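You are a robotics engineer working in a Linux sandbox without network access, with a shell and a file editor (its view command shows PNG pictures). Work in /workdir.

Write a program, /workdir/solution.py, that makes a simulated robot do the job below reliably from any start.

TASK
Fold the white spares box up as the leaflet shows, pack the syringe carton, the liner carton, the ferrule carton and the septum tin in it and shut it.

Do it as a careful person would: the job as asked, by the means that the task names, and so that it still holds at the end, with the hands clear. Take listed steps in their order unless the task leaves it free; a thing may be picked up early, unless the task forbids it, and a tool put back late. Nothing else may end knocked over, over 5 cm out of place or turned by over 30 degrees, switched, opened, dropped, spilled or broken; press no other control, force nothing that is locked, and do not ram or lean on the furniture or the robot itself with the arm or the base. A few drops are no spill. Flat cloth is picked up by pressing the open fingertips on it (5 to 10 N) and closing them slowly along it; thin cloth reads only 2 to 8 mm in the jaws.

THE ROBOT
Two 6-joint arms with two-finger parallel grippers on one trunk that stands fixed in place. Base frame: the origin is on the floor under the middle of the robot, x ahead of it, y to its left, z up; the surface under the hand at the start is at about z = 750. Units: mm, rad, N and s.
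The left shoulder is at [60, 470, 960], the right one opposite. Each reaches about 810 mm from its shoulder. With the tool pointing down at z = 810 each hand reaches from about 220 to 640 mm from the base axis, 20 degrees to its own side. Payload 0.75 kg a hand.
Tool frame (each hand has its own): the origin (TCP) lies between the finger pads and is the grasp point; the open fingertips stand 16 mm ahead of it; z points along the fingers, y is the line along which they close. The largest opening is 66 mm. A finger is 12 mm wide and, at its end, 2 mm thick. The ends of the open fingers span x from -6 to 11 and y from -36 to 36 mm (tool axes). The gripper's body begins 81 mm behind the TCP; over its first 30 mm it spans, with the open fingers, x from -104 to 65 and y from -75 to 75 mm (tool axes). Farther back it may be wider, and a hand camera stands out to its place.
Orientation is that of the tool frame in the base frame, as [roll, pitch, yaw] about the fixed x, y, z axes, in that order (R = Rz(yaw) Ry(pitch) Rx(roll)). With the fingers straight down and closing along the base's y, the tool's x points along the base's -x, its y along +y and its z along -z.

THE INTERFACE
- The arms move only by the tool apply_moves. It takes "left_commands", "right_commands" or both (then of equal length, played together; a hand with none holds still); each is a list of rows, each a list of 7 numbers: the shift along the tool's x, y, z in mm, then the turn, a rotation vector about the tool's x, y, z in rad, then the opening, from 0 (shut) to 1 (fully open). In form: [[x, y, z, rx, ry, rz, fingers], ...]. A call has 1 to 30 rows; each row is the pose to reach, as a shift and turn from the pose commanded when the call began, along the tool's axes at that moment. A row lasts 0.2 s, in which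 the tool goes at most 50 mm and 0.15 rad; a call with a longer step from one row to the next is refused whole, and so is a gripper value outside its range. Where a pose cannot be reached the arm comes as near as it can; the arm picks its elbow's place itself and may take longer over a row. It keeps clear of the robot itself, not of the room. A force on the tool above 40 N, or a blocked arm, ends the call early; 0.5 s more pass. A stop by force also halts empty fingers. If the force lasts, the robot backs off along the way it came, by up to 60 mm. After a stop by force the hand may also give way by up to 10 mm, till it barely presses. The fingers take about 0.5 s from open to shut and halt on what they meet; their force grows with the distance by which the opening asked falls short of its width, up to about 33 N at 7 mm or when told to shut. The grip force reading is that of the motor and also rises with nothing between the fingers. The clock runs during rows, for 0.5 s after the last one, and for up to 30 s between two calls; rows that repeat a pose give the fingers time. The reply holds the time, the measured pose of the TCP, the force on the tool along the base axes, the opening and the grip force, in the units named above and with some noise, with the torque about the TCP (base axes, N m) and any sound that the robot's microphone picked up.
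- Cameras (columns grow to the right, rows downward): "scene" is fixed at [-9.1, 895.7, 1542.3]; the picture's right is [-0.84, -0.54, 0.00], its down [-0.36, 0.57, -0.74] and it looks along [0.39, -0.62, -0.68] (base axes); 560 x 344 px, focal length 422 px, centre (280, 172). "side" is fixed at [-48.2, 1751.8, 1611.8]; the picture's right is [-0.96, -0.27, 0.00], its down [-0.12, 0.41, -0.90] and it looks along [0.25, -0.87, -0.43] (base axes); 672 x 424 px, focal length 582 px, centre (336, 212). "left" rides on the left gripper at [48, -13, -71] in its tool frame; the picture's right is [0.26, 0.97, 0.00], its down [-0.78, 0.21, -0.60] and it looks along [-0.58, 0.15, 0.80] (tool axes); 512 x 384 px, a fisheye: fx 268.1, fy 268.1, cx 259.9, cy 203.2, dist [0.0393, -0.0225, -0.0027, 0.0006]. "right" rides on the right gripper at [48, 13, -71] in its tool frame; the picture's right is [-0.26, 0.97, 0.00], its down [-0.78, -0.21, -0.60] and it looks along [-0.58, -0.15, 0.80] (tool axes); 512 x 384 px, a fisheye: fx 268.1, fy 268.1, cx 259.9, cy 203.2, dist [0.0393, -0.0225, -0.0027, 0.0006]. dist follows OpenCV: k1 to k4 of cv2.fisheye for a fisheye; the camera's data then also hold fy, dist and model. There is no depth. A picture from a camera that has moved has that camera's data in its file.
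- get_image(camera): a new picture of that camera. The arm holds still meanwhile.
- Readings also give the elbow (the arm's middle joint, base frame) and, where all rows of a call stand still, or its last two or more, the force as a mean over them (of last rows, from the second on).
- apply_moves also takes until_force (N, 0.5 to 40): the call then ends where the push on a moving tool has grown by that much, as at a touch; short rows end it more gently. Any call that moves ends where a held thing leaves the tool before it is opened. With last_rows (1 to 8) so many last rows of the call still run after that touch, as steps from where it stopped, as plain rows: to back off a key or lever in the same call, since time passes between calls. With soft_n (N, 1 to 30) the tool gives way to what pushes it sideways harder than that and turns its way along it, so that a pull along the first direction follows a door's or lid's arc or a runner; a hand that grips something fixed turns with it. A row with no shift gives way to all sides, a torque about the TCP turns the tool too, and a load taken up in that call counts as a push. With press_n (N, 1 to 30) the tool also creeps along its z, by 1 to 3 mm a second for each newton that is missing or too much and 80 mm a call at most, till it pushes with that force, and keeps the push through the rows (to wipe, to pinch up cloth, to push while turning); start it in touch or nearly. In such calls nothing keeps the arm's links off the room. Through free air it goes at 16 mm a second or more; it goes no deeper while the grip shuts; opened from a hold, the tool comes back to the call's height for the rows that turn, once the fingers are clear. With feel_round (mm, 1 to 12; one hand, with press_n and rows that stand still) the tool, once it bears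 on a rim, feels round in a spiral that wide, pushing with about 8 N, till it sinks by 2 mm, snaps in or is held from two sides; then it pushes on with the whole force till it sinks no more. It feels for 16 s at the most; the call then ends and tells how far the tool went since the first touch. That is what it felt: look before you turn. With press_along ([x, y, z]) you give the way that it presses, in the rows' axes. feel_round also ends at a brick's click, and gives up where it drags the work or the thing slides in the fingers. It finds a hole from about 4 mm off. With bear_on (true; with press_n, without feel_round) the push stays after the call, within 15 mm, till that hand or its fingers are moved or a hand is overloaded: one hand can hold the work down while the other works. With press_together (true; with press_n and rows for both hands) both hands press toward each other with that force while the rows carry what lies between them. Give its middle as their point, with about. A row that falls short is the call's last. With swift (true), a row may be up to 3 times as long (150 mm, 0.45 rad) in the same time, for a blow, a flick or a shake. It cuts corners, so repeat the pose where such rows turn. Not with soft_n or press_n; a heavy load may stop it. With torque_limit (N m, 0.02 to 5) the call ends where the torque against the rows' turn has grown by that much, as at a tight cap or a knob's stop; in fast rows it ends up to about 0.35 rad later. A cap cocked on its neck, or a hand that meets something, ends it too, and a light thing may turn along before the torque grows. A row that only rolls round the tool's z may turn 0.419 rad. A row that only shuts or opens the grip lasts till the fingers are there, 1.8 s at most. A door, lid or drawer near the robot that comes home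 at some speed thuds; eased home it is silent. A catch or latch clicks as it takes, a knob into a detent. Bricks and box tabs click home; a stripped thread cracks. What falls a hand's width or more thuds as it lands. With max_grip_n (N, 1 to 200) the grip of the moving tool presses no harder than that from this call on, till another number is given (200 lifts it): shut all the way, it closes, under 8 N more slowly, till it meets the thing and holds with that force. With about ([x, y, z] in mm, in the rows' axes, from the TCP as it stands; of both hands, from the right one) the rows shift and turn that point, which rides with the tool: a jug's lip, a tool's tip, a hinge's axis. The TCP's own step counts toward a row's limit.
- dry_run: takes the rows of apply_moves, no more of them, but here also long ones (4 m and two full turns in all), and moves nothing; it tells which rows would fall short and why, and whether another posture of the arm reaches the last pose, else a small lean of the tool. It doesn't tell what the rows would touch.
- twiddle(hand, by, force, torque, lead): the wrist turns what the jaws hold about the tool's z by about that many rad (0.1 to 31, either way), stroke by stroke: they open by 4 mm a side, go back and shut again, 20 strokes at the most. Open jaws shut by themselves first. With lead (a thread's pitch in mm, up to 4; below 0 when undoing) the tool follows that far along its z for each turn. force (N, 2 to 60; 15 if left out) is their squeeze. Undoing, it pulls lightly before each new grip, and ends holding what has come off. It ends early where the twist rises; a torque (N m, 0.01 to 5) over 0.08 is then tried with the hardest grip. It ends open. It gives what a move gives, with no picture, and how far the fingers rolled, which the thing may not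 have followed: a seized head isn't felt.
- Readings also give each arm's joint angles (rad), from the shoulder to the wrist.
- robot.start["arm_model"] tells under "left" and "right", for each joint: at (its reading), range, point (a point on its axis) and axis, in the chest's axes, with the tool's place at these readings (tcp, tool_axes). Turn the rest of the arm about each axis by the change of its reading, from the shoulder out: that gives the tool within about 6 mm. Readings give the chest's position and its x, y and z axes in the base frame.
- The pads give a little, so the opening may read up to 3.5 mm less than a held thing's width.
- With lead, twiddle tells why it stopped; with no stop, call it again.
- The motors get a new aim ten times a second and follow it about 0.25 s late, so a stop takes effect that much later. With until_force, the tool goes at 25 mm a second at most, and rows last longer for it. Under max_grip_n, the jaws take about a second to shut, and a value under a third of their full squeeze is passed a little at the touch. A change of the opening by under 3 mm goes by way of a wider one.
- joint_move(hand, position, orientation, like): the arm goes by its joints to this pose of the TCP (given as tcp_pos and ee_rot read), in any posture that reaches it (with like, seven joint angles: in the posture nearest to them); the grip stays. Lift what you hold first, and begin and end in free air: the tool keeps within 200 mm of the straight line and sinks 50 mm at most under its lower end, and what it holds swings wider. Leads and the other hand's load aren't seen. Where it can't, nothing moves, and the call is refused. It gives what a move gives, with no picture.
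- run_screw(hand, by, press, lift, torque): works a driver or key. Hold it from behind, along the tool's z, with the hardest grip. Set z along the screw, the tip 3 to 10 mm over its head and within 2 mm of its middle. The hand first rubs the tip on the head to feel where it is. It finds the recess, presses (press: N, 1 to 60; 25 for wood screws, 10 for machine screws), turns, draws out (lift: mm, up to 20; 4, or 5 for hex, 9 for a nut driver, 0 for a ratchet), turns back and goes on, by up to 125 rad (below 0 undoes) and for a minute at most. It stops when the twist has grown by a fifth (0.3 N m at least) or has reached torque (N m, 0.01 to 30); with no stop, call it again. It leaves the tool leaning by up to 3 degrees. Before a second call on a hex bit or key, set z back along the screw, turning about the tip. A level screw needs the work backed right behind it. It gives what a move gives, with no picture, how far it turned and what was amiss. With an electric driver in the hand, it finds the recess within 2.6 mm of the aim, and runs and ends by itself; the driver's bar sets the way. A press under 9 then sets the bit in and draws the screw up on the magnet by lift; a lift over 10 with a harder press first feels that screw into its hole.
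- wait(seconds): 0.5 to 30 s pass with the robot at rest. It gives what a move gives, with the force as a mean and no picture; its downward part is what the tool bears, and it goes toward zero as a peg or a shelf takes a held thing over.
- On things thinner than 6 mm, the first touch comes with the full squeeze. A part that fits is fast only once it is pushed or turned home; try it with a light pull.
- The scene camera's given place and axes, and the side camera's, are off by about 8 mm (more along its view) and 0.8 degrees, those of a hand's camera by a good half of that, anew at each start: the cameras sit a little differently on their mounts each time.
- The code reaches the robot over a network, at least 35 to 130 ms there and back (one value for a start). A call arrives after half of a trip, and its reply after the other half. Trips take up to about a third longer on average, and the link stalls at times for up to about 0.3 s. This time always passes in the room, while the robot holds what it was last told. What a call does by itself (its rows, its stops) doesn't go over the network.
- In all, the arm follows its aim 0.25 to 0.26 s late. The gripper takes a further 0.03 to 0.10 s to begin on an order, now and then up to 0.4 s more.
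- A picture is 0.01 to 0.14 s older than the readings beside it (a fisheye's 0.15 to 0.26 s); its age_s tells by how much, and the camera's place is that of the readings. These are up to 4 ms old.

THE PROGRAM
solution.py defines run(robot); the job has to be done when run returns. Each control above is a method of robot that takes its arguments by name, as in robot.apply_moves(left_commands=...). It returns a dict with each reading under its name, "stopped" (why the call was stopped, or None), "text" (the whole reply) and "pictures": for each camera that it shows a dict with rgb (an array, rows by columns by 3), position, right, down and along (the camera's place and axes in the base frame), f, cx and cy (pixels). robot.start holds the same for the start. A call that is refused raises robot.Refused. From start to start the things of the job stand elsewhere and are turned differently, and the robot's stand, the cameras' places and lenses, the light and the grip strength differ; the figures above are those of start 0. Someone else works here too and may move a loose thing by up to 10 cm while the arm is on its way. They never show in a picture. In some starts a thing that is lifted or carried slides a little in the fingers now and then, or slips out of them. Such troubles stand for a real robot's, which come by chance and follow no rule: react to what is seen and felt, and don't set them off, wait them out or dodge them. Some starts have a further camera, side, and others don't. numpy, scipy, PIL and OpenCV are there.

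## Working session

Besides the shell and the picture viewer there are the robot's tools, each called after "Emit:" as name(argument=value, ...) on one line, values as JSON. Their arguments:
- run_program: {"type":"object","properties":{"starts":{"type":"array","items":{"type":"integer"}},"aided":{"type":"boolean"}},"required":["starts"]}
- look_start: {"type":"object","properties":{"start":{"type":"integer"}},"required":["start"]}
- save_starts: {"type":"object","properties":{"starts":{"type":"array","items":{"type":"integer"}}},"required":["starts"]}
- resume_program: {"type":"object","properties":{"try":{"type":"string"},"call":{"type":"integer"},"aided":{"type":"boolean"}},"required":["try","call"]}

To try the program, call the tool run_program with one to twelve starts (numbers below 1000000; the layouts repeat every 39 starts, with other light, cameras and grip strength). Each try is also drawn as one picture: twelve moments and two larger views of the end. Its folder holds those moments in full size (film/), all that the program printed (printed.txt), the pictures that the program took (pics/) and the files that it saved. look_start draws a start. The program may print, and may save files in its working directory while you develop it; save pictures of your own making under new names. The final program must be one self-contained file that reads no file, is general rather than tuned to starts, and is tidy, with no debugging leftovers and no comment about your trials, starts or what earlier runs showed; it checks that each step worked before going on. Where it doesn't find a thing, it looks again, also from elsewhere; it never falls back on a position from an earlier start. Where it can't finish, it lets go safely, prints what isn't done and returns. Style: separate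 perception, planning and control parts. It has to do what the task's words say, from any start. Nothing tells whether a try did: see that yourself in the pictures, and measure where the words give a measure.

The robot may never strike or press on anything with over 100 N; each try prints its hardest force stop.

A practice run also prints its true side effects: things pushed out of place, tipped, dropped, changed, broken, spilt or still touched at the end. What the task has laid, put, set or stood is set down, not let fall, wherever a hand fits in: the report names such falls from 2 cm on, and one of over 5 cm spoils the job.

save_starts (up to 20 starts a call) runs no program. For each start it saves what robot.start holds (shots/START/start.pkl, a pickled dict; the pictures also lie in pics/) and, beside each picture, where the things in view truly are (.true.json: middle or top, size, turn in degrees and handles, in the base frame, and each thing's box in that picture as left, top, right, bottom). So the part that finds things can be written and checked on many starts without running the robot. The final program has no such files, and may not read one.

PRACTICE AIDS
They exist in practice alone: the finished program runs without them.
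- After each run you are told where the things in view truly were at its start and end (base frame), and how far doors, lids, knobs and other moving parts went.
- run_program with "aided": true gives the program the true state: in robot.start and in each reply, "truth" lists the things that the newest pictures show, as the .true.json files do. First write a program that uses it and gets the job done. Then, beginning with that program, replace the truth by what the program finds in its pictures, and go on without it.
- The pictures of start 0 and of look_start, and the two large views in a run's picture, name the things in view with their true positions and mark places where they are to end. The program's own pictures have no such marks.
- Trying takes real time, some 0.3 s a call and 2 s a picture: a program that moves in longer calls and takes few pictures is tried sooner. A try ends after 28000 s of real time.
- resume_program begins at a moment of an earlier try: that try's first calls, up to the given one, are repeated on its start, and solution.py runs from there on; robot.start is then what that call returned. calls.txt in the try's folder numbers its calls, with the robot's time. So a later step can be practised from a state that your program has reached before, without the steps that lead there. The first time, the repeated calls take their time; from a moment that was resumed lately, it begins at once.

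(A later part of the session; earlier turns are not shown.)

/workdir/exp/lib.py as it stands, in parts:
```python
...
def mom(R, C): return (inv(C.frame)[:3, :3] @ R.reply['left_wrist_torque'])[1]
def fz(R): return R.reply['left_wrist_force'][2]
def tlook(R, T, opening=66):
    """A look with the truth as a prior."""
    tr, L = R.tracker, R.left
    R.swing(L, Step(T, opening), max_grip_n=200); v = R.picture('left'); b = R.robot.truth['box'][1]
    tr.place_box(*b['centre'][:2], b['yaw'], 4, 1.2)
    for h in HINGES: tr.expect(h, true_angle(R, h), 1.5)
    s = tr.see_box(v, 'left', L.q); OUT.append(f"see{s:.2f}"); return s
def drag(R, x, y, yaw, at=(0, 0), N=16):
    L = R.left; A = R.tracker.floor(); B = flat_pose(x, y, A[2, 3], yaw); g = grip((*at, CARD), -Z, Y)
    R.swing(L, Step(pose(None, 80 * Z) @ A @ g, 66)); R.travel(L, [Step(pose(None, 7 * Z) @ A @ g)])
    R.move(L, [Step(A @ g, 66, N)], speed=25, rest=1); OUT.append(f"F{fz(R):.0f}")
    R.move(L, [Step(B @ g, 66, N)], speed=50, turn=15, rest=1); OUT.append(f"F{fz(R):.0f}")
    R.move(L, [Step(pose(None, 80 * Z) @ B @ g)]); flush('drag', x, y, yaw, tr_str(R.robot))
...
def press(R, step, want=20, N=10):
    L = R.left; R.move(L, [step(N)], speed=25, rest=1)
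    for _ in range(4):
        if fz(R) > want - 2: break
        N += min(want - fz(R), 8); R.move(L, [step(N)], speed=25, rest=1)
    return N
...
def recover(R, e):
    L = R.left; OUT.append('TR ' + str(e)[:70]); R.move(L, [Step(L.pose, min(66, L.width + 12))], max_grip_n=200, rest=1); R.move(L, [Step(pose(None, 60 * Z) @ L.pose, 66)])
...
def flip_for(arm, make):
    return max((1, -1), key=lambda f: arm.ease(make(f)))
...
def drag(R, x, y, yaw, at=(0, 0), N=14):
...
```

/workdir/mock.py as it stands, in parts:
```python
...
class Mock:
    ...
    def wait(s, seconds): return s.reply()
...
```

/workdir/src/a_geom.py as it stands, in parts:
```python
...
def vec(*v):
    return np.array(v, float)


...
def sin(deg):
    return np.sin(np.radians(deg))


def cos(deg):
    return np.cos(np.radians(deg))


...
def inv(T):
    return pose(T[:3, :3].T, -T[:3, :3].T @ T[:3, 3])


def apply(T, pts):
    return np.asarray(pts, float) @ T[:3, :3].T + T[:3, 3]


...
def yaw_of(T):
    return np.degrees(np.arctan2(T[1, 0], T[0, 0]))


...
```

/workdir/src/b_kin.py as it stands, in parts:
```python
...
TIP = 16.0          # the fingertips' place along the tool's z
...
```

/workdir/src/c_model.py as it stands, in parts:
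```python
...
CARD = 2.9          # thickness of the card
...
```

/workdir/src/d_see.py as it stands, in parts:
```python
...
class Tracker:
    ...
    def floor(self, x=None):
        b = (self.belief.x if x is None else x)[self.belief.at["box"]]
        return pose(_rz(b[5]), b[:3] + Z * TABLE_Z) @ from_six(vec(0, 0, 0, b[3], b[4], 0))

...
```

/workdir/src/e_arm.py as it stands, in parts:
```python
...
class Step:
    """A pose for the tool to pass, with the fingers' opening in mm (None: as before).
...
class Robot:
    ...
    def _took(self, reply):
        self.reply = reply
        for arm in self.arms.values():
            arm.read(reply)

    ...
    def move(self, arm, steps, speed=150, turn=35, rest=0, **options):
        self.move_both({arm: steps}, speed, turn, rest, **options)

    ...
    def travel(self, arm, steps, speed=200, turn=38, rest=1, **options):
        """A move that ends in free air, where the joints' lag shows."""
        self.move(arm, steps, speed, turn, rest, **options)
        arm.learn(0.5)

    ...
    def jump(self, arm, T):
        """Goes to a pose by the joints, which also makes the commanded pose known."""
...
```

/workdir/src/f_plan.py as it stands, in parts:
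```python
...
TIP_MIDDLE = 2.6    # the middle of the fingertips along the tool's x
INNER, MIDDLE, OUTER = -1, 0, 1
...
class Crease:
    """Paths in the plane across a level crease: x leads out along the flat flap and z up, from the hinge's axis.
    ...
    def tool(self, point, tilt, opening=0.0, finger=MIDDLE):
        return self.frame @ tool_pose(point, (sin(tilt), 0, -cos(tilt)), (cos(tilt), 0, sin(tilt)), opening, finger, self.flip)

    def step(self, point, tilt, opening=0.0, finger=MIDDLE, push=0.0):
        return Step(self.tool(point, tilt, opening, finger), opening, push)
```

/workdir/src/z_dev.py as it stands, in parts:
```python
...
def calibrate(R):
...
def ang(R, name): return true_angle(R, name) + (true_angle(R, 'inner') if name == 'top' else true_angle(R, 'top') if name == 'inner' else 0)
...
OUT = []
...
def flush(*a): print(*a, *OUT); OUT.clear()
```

```bash
cd /workdir; for r in runs/05[89]* runs/06[0-3]*; do echo == $r; cut -c1-700 $r/more.txt | grep -v STATE | tail -14; done
```

```text
== runs/058_start0
[f90 t83+96 e90,90 s89,89 y248 z1 w40 g0 F-6]
drag 397 245 -3 [391, 250, 751] y-1 t0 side_l=89 front=90 ear_lf=90 top=83 inner=96 ear_lb=77 side_r=89 ear_rb=83 see0.94 F22 F22
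ear_lb -1 -> [354, 219, 752] y-24 t0 side_l=89 ear_lf=90 top=83 inner=96 ear_lb=67 side_r=89 ear_rb=83 see0.94 see0.96 w1.8 g33.0 [390, 250, 751] y-1 t0 side_l=89 ear_lf=90 top=83 inner=96 ear_lb=76 side_r=89 ear_rb=83 101:100 [389, 250, 751] y-1  126:121 [382, 244, 752] y-5  150:128 [355, 220, 752] y-22
wing_r 18 see0.93 N23 F21 m1.3 t-1.5 s1.1[1d w54.5 g6 i-11,0.6 o43,-0.5 F20] TR the left arm cannot reach [520. 392. 779.]
wing_r 18 see0.98 N23 F23 m1.3 t-1.5 s1.0[3d w57.8 g19 i-12,0.8 o46,-0.5 F21] TR the left arm cannot reach [512. 396. 780.]
wing_r 18 see0.98 N30 F20 m1.1 t-2.5 s0.9[2d w56.3 g13 i-10,0.6 o46,-1.2 F19] TR the left arm cannot reach [511. 396. 780.]
wing_r 18 see1.00 N31 F20 m0.9 t-2.0 s1.0[3d w57.4 g16 i-11,0.7 o46,-1.0 F20] TR the left arm cannot reach [507. 398. 780.]
wing_r 18 see1.00 N30 F22 m1.2 t-2.0 s1.0[2d w57.3 g17 i-11,0.8 o46,-0.9 F21] TR the left arm cannot reach [502. 400. 780.]
wing_r 18 see1.00 N34 F21 m1.2 t-2.0 s1.1[2d w58.1 g20 i-12,0.5 o46,-1.0 F23] TR the left arm cannot reach [501. 401. 780.]
wing_r 18 see1.00 N32 F20 m0.9 t-2.0 s1.1[3d w57.7 g17 i-12,0.4 o46,-1.4 F22] TR the left arm cannot reach [499. 402. 781.]
wing_r 18 see0.98 N27 F21 m1.1 t-2.0 s1.0[2d w55.1 g10 i-11,0.8 o44,-1.0 F20] TR the left arm cannot reach [499. 402. 780.]
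wing_r fork met[1d w0.0 g23 i26,3.9 o26,3.9 F3] f[1d w0.0 g24 i33 F-7] f[1d w0.0 g24 i25 F-6] f[1d w0.0 g23 i2 F-5]
TROUBLE the left arm cannot reach [474. 411. 798.]
== runs/059_start0
== runs/060_start0
fingers True True
3.5626401901245117
0.9411764705882353
0.94 [-2. -0.  3. -5. -0. -1.] [-1.  1. -1.  1. -1. -1.]
0.91 [-3.  7. -3.  1.  6. -3.] [ 1. -1.  1.  1. -1.  1.]
0.93 [ 2. -5. 11. -2. -9. -0.] [ 1. -1.  1. -1. -1. -1.]
0.81 [-1.  4.  2.  4. -4. -1.] [-1. -1.  1.  1. -1.  1.]
[408.646 258.628  -0.034  -0.      0.      0.007]
drag 365 255.47677850676882 0 [375, 255, 751] y-2 t0  F19 F16
rcal see0.94 see0.87 see0.89 see0.94 see0.92
4 3 r(-15,-196.7,19.2 F[-7, -12, 24]) r(-12,-187.7,19.7 F[-6, -16, 25]) r(-18,-185.6,18.2 F[4, 5, -5])[f0 t-0+-0 e0,
4 7 r(-17,-195.3,19.3 F[-10, -11, 26]) r(-12,-181.9,19.1 F[-8, -16, 28]) r(-16,-181.9,18.2 F[7, 8, -7])[f0 t-0+-0 e0,
10 3 r(-15,-195.7,19.7 F[-9, -13, 31]) r(-12,-188.7,19.0 F[-8, -18, 32]) r(-15,-187.7,18.7 F[8, 6, -6])[f0 t-0+-0 e0,
TROUBLE stopped in row 4 (right hand): the force on the tool passed its limit at 40 N (the readings are from after the stop); the commanded pose is now the measured one
== runs/060_start17
fingers True True
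2.765775203704834
0.8717948717948718
0.9 [-5.  4. -8. -2. -1. -1.] [-1.  1. -1. -1.  1. -1.]
0.91 [ -2.   1.  12.   8.  -6. -12.] [ 1. -1.  1.  1. -1.  1.]
0.86 [-0. -0. -0.  3. -2. -4.] [ 1. -1.  1. -1. -1. -1.]
0.85 [ 4.  7. -7. -2.  7.  5.] [-1. -1.  1.  1. -1.  1.]
[484.456 297.357  -0.027  -0.002   0.     -0.004]
drag 365 295.48848496385403 0 [380, 293, 751] y-3 t0  F21 F15
rcal see0.97 see0.83 see0.88 see0.96 see0.94
4 3 r(-21,-201.2,1.4 F[-2, -4, 5]) r(-19,-193.2,0.6 F[-12, -20, 11]) r(-19,-192.9,2.5 F[1, -3, -9])[f1 t0+0 e0,0 
TROUBLE stopped in row 5 (right hand): the force on the tool passed its limit at 40 N (the readings are from after the stop); the commanded pose is now the measured one
== runs/060_start3
3.8955936431884766
0.9435483870967742
0.94 [1. 2. 1. 1. 1. 2.] [ 1.  1. -1.  1. -1. -1.]
0.93 [ 0.  4.  4.  2.  1. -1.] [ 1. -1.  1.  1. -1.  1.]
0.89 [-0. -1.  4. -1. -7. -4.] [ 1. -1.  1. -1. -1. -1.]
0.87 [-1.  1. -0.  1.  1. -5.] [-1. -1.  1.  1. -1.  1.]
[384.28  209.5    -0.123  -0.001   0.     -0.074]
drag 365 240 0 [369, 237, 751] y-4 t0  F20 F14
rcal see0.92 see0.82 see0.91 see0.97 see0.92
4 3 r(-18,-196.4,17.9 F[-9, -11, 25]) r(-13,-186.5,17.4 F[-8, -15, 25]) r(-16,-186.1,16.4 F[3, 1, -5])[f0 t-0+-0 e0,
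4 7 r(-17,-196.3,17.8 F[-9, -12, 28]) r(-12,-182.8,17.9 F[-9, -17, 27]) r(-17,-183.2,16.2 F[1, -1, -4])[f0 t-0+-0 e0,
10 3 r(-21,-199.1,3.5 F[-4, -2, 18]) r(-22,-193.8,-0.4 F[-10, -20, 20]) r(-20,-189.5,8.3 F[3, 1, -7])[f0 t-0+-0 e0,
10 7 r(-21,-203.4,-0.7 F[-7, -12, 13]) r(-17,-191.6,-0.6 F[-10, -21, 19]) r(-16,-191.7,1.2 F[1, -8, -9])[f1 t0+-0 e0,0
0 5 r(-20,-202.5,0.5 F[-5, -8, 6]) r(-20,-190.4,-0.4 F[-8, -16, 10]) r(-20,-190.2,4.5 F[-1, -4, -9])[f3 t1+1 e0,0 
== runs/060_start5
3.5083279609680176
0.968
0.91 [  2.  -7.  12.  -3. -10.   2.] [-1.  1.  1.  1. -1.  1.]
0.93 [ 2.  0.  6. -2. -5.  2.] [ 1. -1.  1. -1. -1.  1.]
0.89 [-2.  3. -9.  3.  8.  1.] [ 1. -1.  1. -1. -1. -1.]
0.83 [ -3.   1.   2.   4.  -2. -10.] [-0.14751878 -1.          1.          1.         -1.          1.        ]
[430.167 283.48   -0.067  -0.      0.      0.27 ]
drag 365 287.121024497848 0 [382, 288, 752] y11 t0  F22 F16
rcal see0.92 see0.80 see0.88 see0.94 see0.94
4 3 r(-17,-199.8,8.3 F[0, -2, 8]) r(-17,-194.7,0.5 F[-12, -19, 10]) r(-20,-193.4,6.3 F[-2, -5, -1])[f2 t1+1 e0,0 
4 7 r(-21,-202.2,0.3 F[-13, -14, 9]) r(-16,-192.1,0.3 F[-16, -24, 13]) r(-16,-192.0,6.5 F[0, -7, -7])[f3 t2+1 e0,0 
10 3 r(-21,-201.7,0.5 F[-13, -16, 14]) r(-16,-195.4,0.3 F[-13, -22, 14]) r(-19,-192.2,5.5 F[-3, -6, -7])[f3 t1+1 e0,0 
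10 7 r(-21,-202.7,0.5 F[-16, -20, 13]) r(-14,-192.9,0.4 F[-11, -21, 13]) r(-15,-191.9,3.7 F[7, -1, -9])[f2 t1+1 e0,0 
0 5 r(-20,-201.9,1.4 F[-12, -14, 6]) r(-18,-192.8,0.5 F[-17, -27, 11]) r(-17,-192.9,3.4 F[-3, -10, -7])[f2 t0+1 e0,0 
== runs/061_start0
[f90 t82+97 e90,90 s89,89 y248 z1 w40 g0 F-6]
drag 368 245 -15 [368, 249, 751] y-1 t0 side_l=89 front=90 ear_lf=90 top=82 inner=97 ear_lb=77 side_r=89 ear_rb=83 see0.95 F18 F16 [369. 247.] -13 F16 [370. 246.] -15
wing_r 18 see0.97 see1.00 N35 F19 m1.2 t-2.0 s1.1[2d w59.2 g23 i-13,0.7 o47,-0.7 F22] TR left hand out of reach, approached as far as the arm can: row 8 (row 8
wing_r 18 see0.92 N10 F31 m-0.3 t1.0 s-0.3[0d w51.7 g0 i6,8.1 o57,-2.5 F26] TR left hand out of reach, approached as far as the arm can: row 10 (row 
wing_r 18 see0.91 N10 F25 m-0.3 t1.0 s-0.2[0d w53.8 g4 i9,11.4 o61,-1.7 F17] R[0d w45.3 g0 i-4 F1]
wing_r 18 see0.96 N23 F19 m-0.3 t1.0 s-0.2[0d w53.7 g4 i5,12.0 o57,-1.4 F14] R[1d w46.5 g0 i-12 F-5]
wing_r 18 see0.96 N42 F15 m-0.3 t1.0 s-0.2[1d w53.7 g3 i-2,14.1 o50,-1.1 F12] R[1d w46.1 g0 i-15 F-7] TR the left arm cannot reach [439. 489. 826.]
wing_r 18 see0.95 N42 F9 m-0.1 t1.0 s-0.5[1d w53.0 g2 i-2,15.4 o48,-1.0 F6] R[1d w46.3 g0 i-6 F-6]
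TROUBLE left hand out of reach, approached as far as the arm can: row 3 (row 3: joint 5 at its end (1 is at the shoulder); short by 22.0 mm and 0.087 rad)
== runs/062_start0
fingers True True
3.5626401901245117
0.9411764705882353
0.93 [-3. -3.  5. -1. -2. -3.] [-1.  1. -1.  1. -1. -1.]
0.87 [-3.  8. -1.  2.  4. -3.] [ 1. -1.  1.  1. -1.  1.]
0.89 [ 0. -4.  8.  2. -4.  6.] [ 1. -1.  1. -1. -1. -1.]
0.82 [ 0.  5. -3.  1.  3. -5.] [-1. -1.  1.  1. -1.  1.]
[408.707 258.63   -0.031  -0.      0.      0.007]
drag 395 240.47677850676882 0.38747800997658965 [401, 239, 751] y-1 t0  F16 F15 [402. 245.] 1 F15 [398. 239.] 0
rcal see0.92 see0.87 see0.89 see0.91 see0.90
pin 1 r(2,-163.7,5.4 F[-2, -3, 13])
side_r [373, 240, 752] y8 t0  t-6N6[F12 2,-2 e0 > -9,10 E1] t-14N6[F6 -0,-2 e1 > -9,6 E3] t-25N6[F9 1,-1 e1 > -9,8 E1] t-14N12[F14 4,-1 e1 > -6,7 E3]
wing_r [357, 236, 752] y13 t0 t-6N6[F9 2,-1 e-0 > -9,10 E-0] t-14N6[F13 3,-1 e-0 > -9,10 E0] t-25N6[F11 1,-0 e0 > -6,13 E0] t-14N12[F16 4,-0 e0 > -9,9 E0]
TROUBLE stopped in row 4 (left hand): the force on the tool passed its limit at 43 N (the readings are from after the stop); the commanded pose is now the measured one
== runs/062_start21
fingers True True
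3.0535340309143066
0.8584070796460177
0.7 [-0.  7. -5. -1. -0.  1.] [-1.  1. -1.  1.  1. -1.]
0.92 [  2.  -0.  11.  -1. -10.  -1.] [ 1.        -1.         1.        -0.3577285 -1.         1.       ]
0.93 [ 0. -0.  3. -1. -3.  3.] [ 1. -1.  1. -1. -1. -1.]
0.87 [-1.  3. -1.  1.  2. -3.] [-1. -1.  1.  1. -1.  1.]
[471.077 216.211  -0.03   -0.001   0.      0.024]
drag 395 230 1.3716540089388027 [394, 228, 751] y-3 t0  F15 F11 [403. 229.] 0 F12 [395. 230.] 1
rcal see0.89 see0.90 see0.92 see0.77 see0.86
pin 1 r(1,-164.4,6.8 F[-6, -8, 15])
side_r [378, 232, 752] y2 t0  t-6N6[F13 3,-1 e0 > -7,10 E1] t-14N6[F10 2,-2 e1 > -6,8 E3] t-25N6[F7 2,-1 e1 > -4,11 E3] t-14N12[F13 2,-0 e1 > -5,11 E1]
wing_r [365, 231, 752] y6 t0  t-6N6[F12 3,-0 e0 > -7,9 E2] t-14N6[F12 2,-0 e0 > -8,9 E0] t-25N6[F10 2,0 e0 > -5,11 E0] t-14N12[F14 5,1 e0 > -6,10 E0]
flap [367, 229, 752] y6 t0  t-6N6[F14 7,1 e0 > -1,11 E10] t-14N6[F16 7,0 e0 > -1,10 E10] t-25N6[F15 7,1 e0 > -1,11 E10] t-14N12[F21 7,1 e-0 > -2,11 E10]
== runs/062_start3
fingers True True
3.9354047775268555
0.9349593495934959
0.91 [ 0.  2.  2.  2. -1. -1.] [ 1.  1. -1.  1. -1. -1.]
0.93 [ 1.  3.  5.  0. -3. -3.] [ 1. -1.  1.  1. -1.  1.]
0.89 [ 0. -2.  4. -0. -3.  3.] [ 1. -1.  1. -1. -1. -1.]
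0.86 [ 0. -1.  4.  1. -4. -1.] [-1. -1.  1.  1. -1.  1.]
[384.492 209.426  -0.153  -0.001   0.     -0.078]
drag 395 230 -4.4897785594355994 [400, 230, 751] y-4 t0  F18 F16 [392. 221.] -5 F16 [396. 229.] -5
rcal see0.95 see0.83 see0.90 see0.94 see0.91
pin 1 r(-1,-165.1,4.0 F[-7, -10, 15])
side_r [383, 233, 752] y2 t0  t-6N6[F10 0,-3 e0 > -8,11 E1] t-14N6[F9 -0,-2 e1 > -5,12 E1] t-25N6[F9 0,-1 e1 > -5,14 E1] t-14N12[F14 1,-2 e1 > -7,12 E1]
wing_r [369, 232, 752] y6 t0  t-6N6[F10 1,-2 e0 > -7,8 E0] t-14N6[F10 1,-1 e0 > -7,9 E0] t-25N6[F9 2,-1 e0 > -5,11 E0] t-14N12[F14 2,-1 e0 > -8,10 E0]
flap [371, 229, 752] y7 t0  t-6N6[F13 4,-0 e0 > -2,10 E6] t-14N6[F8 3,-1 e0 > -2,11 E7] t-25N6[F12 5,-0 e0 > -7,10 E0] t-14N12[F16 7,-1 e0 > -2,10 E6]
== runs/062_start7
fingers True True
3.1180758476257324
0.9310344827586207
0.93 [ 1.  5. -9. -2.  4.  3.] [-1.  1.  1. -1. -1. -1.]
0.9 [ 1.  5. 10. -1. -7. -0.] [ 1. -1.  1.  1. -1.  1.]
0.9 [ 2.  4.  2. -3. -0.  5.] [ 1. -1.  1. -1. -1. -1.]
0.85 [ 0. -1.  5.  2. -2.  2.] [-1. -1.  1.  1. -1.  1.]
[380.774 280.921  -0.05   -0.001   0.     -0.002]
drag 395 293.1668728117681 -0.1328295490939503 [390, 287, 751] y0 t0  F20 F12 [393. 287.] -1 F15 [394. 290.] -0
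rcal see0.91 see0.78 see0.90 see0.97 see0.93
pin 1 r(3,-164.8,5.7 F[-6, -10, 14])
side_r [378, 290, 752] y3 t0  t-6N6[F9 2,-2 e0 > -5,11 E1] t-14N6[F8 1,-1 e1 > -5,10 E3] t-25N6[F6 3,-1 e1 > -3,13 E1] t-14N12[F11 2,-1 e1 > -5,11 E3]
wing_r [366, 288, 752] y7 t0  t-6N6[F10 1,-1 e0 > -7,12 E0] t-14N6[F10 1,-1 e0 > -7,11 E0] t-25N6[F11 2,0 e0 > -5,12 E0] t-14N12[F12 4,-0 e0 > -6,11 E0]
flap [369, 286, 752] y7 t0  t-6N6[F13 6,-1 e0 > -1,9 E7] t-14N6[F10 6,-1 e0 > -1,11 E7] t-25N6[F13 7,-0 e0 > -5,12 E0] t-14N12[F16 6,-1 e0 > -2,11 E7]
== runs/063_start39
fingers True True
3.5478615760803223
0.9152542372881356
0.94 [ 0. -0.  7. -0. -7. -2.] [-1.  1. -1.  1. -1. -1.]
0.88 [-4.  5.  1. -1.  7.  0.] [ 1. -1.  1.  1. -1.  1.]
0.92 [ 3.  4.  4. -2. -4. -0.] [ 1. -1.  1. -1. -1. -1.]
0.84 [-1. -1.  2. -0.  5. -3.] [-1. -1.  1.  1. -1.  1.]
[408.613 259.648   0.006  -0.      0.      0.009]
== runs/063_start42
3.8185513019561768
0.95
0.94 [-3. -3.  5.  0.  1. -3.] [ 1.  1. -1.  1. -1. -1.]
0.9 [-1. -0.  5.  0.  2. -6.] [ 1. -1.  1.  1. -1.  1.]
0.86 [ 1. -1.  3.  3. -5.  1.] [ 1. -1.  1. -1. -1. -1.]
0.86 [-1.  2. -1.  3.  3. -2.] [-1. -1.  1.  1. -1.  1.]
[384.828 209.093  -0.103  -0.001   0.     -0.074]
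drag 405 230 -4.251514454721826 [410, 232, 752] y-3 t0  F16 F12 [402. 224.] -4 F17 [403. 225.] -4 F17 [406. 231.] -4
const [t-2.0 1/-3.8/16 6/-4/16 10/-4/15 18/-5/14] [t-2.5 2/-5.7/10 7/-6/9 12/-6/9 20/-6/7] [t-2.5 0/-3.8/16 5/-4/16 11/-4/15 19/-5/14]
f6 [t-2.0 2/-1.6/5 7/-2/3 12/-2/7 20/-3/5] [t-2.0 4/-1.2/8 10/-1/7 15/-2/6 23/-2/4] [t-2.5 3/-5.1/6 8/-5/5 13/-6/4 22/-6/6]
f12 [t-2.0 4/-3.2/10 9/-3/10 14/-4/10 21/-4/10] [t-2.5 6/-3.5/10 12/-4/9 17/-4/10 25/-5/10] [t-2.5 5/-4.6/10 11/-5/9 16/-5/10 24/-6/10]
light [t-2.0 5/-4.0/5 10/-4/5 14/-4/4 6/-20/0] [t-2.0 7/-2.1/7 13/-2/5 19/-3/4 27/-4/6] [t-2.0 6/-5.4/3 11/-6/2 16/-6/7 24/-7/4]
c3 [t-2.0 7/-3.1/14 12/-3/12 16/-4/11 24/-4/9] [t-2.5 10/-3.5/10 16/-4/8 21/-4/8 29/-5/5] [t-2.0 7/-5.5/2 12/-6/1 17/-6/1 23/-6/0]
fast [t-2.0 6/-2.7/8 23/-4/5] [t-1.5 10/-2.5/8 30/-4/7] [t-2.0 8/-4.4/9 26/-6/9]
== runs/063_start46
3.2449471950531006
0.9322033898305084
0.95 [ 1. -7. 11.  1. -3.  0.] [-1.  1.  1. -1. -1. -1.]
0.92 [-3.  4.  2.  0. -3.  1.] [ 1. -1.  1.  1. -1.  1.]
0.92 [ 1.  1. -1.  1. -0. -1.] [ 1. -1.  1. -1. -1. -1.]
0.88 [-1.  2. -1. -0. -1.  4.] [-1. -1.  1.  1. -1.  1.]
[380.709 280.336  -0.173  -0.001   0.     -0.004]
drag 405 293.1668728117681 -0.24826122627434954 [400, 289, 751] y0 t0  F24 F16 [401. 287.] -1 F18 [405. 291.] -0
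const [t-2.5 1/-5.5/13 5/-5/13 10/-6/12 17/-6/11] [t-2.5 2/-5.7/10 7/-6/10 12/-6/8 20/-6/7] [t-2.5 1/-4.7/13 6/-5/14 11/-5/12 19/-6/11]
f6 [t-2.0 1/-2.7/6 6/-3/6 11/-3/6 18/-4/4] [t-2.0 4/-1.8/6 10/-2/6 15/-2/5 24/-4/6] [t-2.5 3/-4.5/7 9/-4/6 14/-5/5 22/-5/3]
f12 [t-1.5 3/-3.6/11 8/-4/10 12/-4/10 20/-5/10] [t-2.5 6/-2.9/10 12/-3/10 18/-3/10 26/-4/10] [t-2.0 4/-4.3/10 10/-4/10 16/-5/10 23/-5/9]
light [t-2.0 4/-5.0/7 9/-5/7 13/-5/6 20/-5/5] [t-2.5 8/-4.0/6 13/-4/6 18/-4/5 26/-5/3] [t-2.5 6/-4.1/6 11/-5/5 16/-5/4 25/-6/6]
c3 [t-2.0 5/-3.3/8 10/-4/8 15/-4/7 22/-4/6] [t-2.5 8/-4.0/10 14/-4/8 19/-4/7 27/-5/5] [t-2.5 7/-4.0/7 12/-5/6 18/-5/5 26/-5/3]
fast [t-2.0 6/-5.4/9 22/-6/6] [t-2.0 9/-4.3/8 27/-6/9] [t-2.5 7/-4.4/9 26/-6/5]
```

```bash
cd /workdir; cat >> exp/lib.py <<'EOF'
def tips(R, C):
    L = R.left; T = inv(C.frame) @ L.pose; return [apply(T, (2.6, k * C.flip * L.width / 2, TIP)) for k in (-1, 1)]
def pinch9(R, name, C, want=22, force=10, roll=36, hold=3, rise=0.5, ex=6, pn=0, verbose=False, turn=25):
    L = R.left; n = C.length * cos(ang(R, name)); gap = 3.5; w = min(66, n + gap + 15); E = vec(n + gap, 0, -CARD / 2); t = -4.6
    R.travel(L, [C.step(E + 30 * Z, t, w, OUTER), C.step(E + 7 * Z, t, w, OUTER)], speed=100)
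    N = press(R, lambda N: C.step(E, t, w, OUTER, N), want, 16); low = tips(R, C)[1][2]; s = ''
    for _ in range(10):
        i, o = tips(R, C); low = min(low, o[2]); s += f" {i[2]:.1f}/{o[2]:.1f}/{mom(R, C):.1f}"
        if o[2] > low + rise: break
        t += 0.6; R.move(L, [C.step(E, t, w, OUTER, N)])
    if verbose: print('   ', s)
    E = vec(n - 2.5, 0, E[2]); c = w - gap - ex if force > 100 else 0; w0 = w - gap
    R.move(L, [Step(C.tool(E, t, w - gap - 1, OUTER), c, N)], rest=1 if c else 3, max_grip_n=force); s = f"t{t:.1f} N{N:.0f} F{fz(R):.0f} {ang(R, name):.0f}/{L.width - w0:.1f}/{L.squeeze:.0f}"
    w = L.width + 1; P = apply(inv(C.frame) @ C.tool(E, t, w, OUTER), (TIP_MIDDLE, -C.flip * w / 2, TIP)); d = w - n
    span = lambda r: d * cos(r) + np.sqrt(n * n - (d * sin(r))**2)
    kw = dict(press_n=pn, press_along=(L.aim.T[:3, :3].T @ -Z).tolist()) if pn else {}
    R.move(L, [Step(C.tool(P - X * r / 12, t + r, span(r), INNER), c, N) for r in np.linspace(0, roll, 7)[1:]], turn=turn, **kw); i, o = tips(R, C)
    s += f" > {ang(R, name):.0f}/{L.width - span(roll):.0f}/{L.squeeze:.0f} i{i[0] - P[0]:.0f},{i[2]:.1f} F{fz(R):.0f}"
    if L.width > 0.7 * n and L.squeeze > 2: R._took(R.robot.wait(seconds=hold)); s += f" H{ang(R, name):.0f}"
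    R.move(L, [Step(C.tool(P + 12 * Z, roll, span(roll), INNER), 66), C.step((n / 2, 0, 60), roll * .6, 66)], max_grip_n=200); OUT.append(f"[{s}]")
    if pn: R.jump(L, L.aim.T)
EOF
cat > exp/e41.py <<'EOF'
def experiment(R):
    tr, L, Rt = R.tracker, R.left, R.right
    calibrate(R); B = tr.floor(); drag(R, 400, np.clip(B[1, 3], 230, 300), yaw_of(B))
    kw = (dict(), dict(force=14, want=27), dict(pn=16), dict(force=200, want=24))[V % 4]; print(kw)
    for name, along in (('flap', 0), ('wing_l', -18), ('wing_r', 18), ('side_l', 0), ('side_r', 0)):
        roll = 30 if name[-1] == 'r' else 36
        flip = flip_for(L, lambda f: [Crease(tr.floor(), name, f, along).step((20, 0, 0), t) for t in (-5, 0, 10, 20, roll)])
        for k in range(5):
            tlook(R, Crease(tr.floor(), name, flip, along).tool((22, 0, 85), 0)); a0 = ang(R, name); OUT[-1] = f'R{a0:.0f}'
            if a0 > 20 or k == 4: break
            try: pinch9(R, name, Crease(tr.floor(), name, flip, along), roll=roll, verbose=k == 0 and name[0] != 's', **kw)
            except Trouble as e: recover(R, e); R.jump(L, L.aim.T)
        flush(name, flip)
EOF
./mk e41; python3 mock.py 3 2>&1 | tail -3
```

```text
ok
mock end 451 s 416 calls
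```

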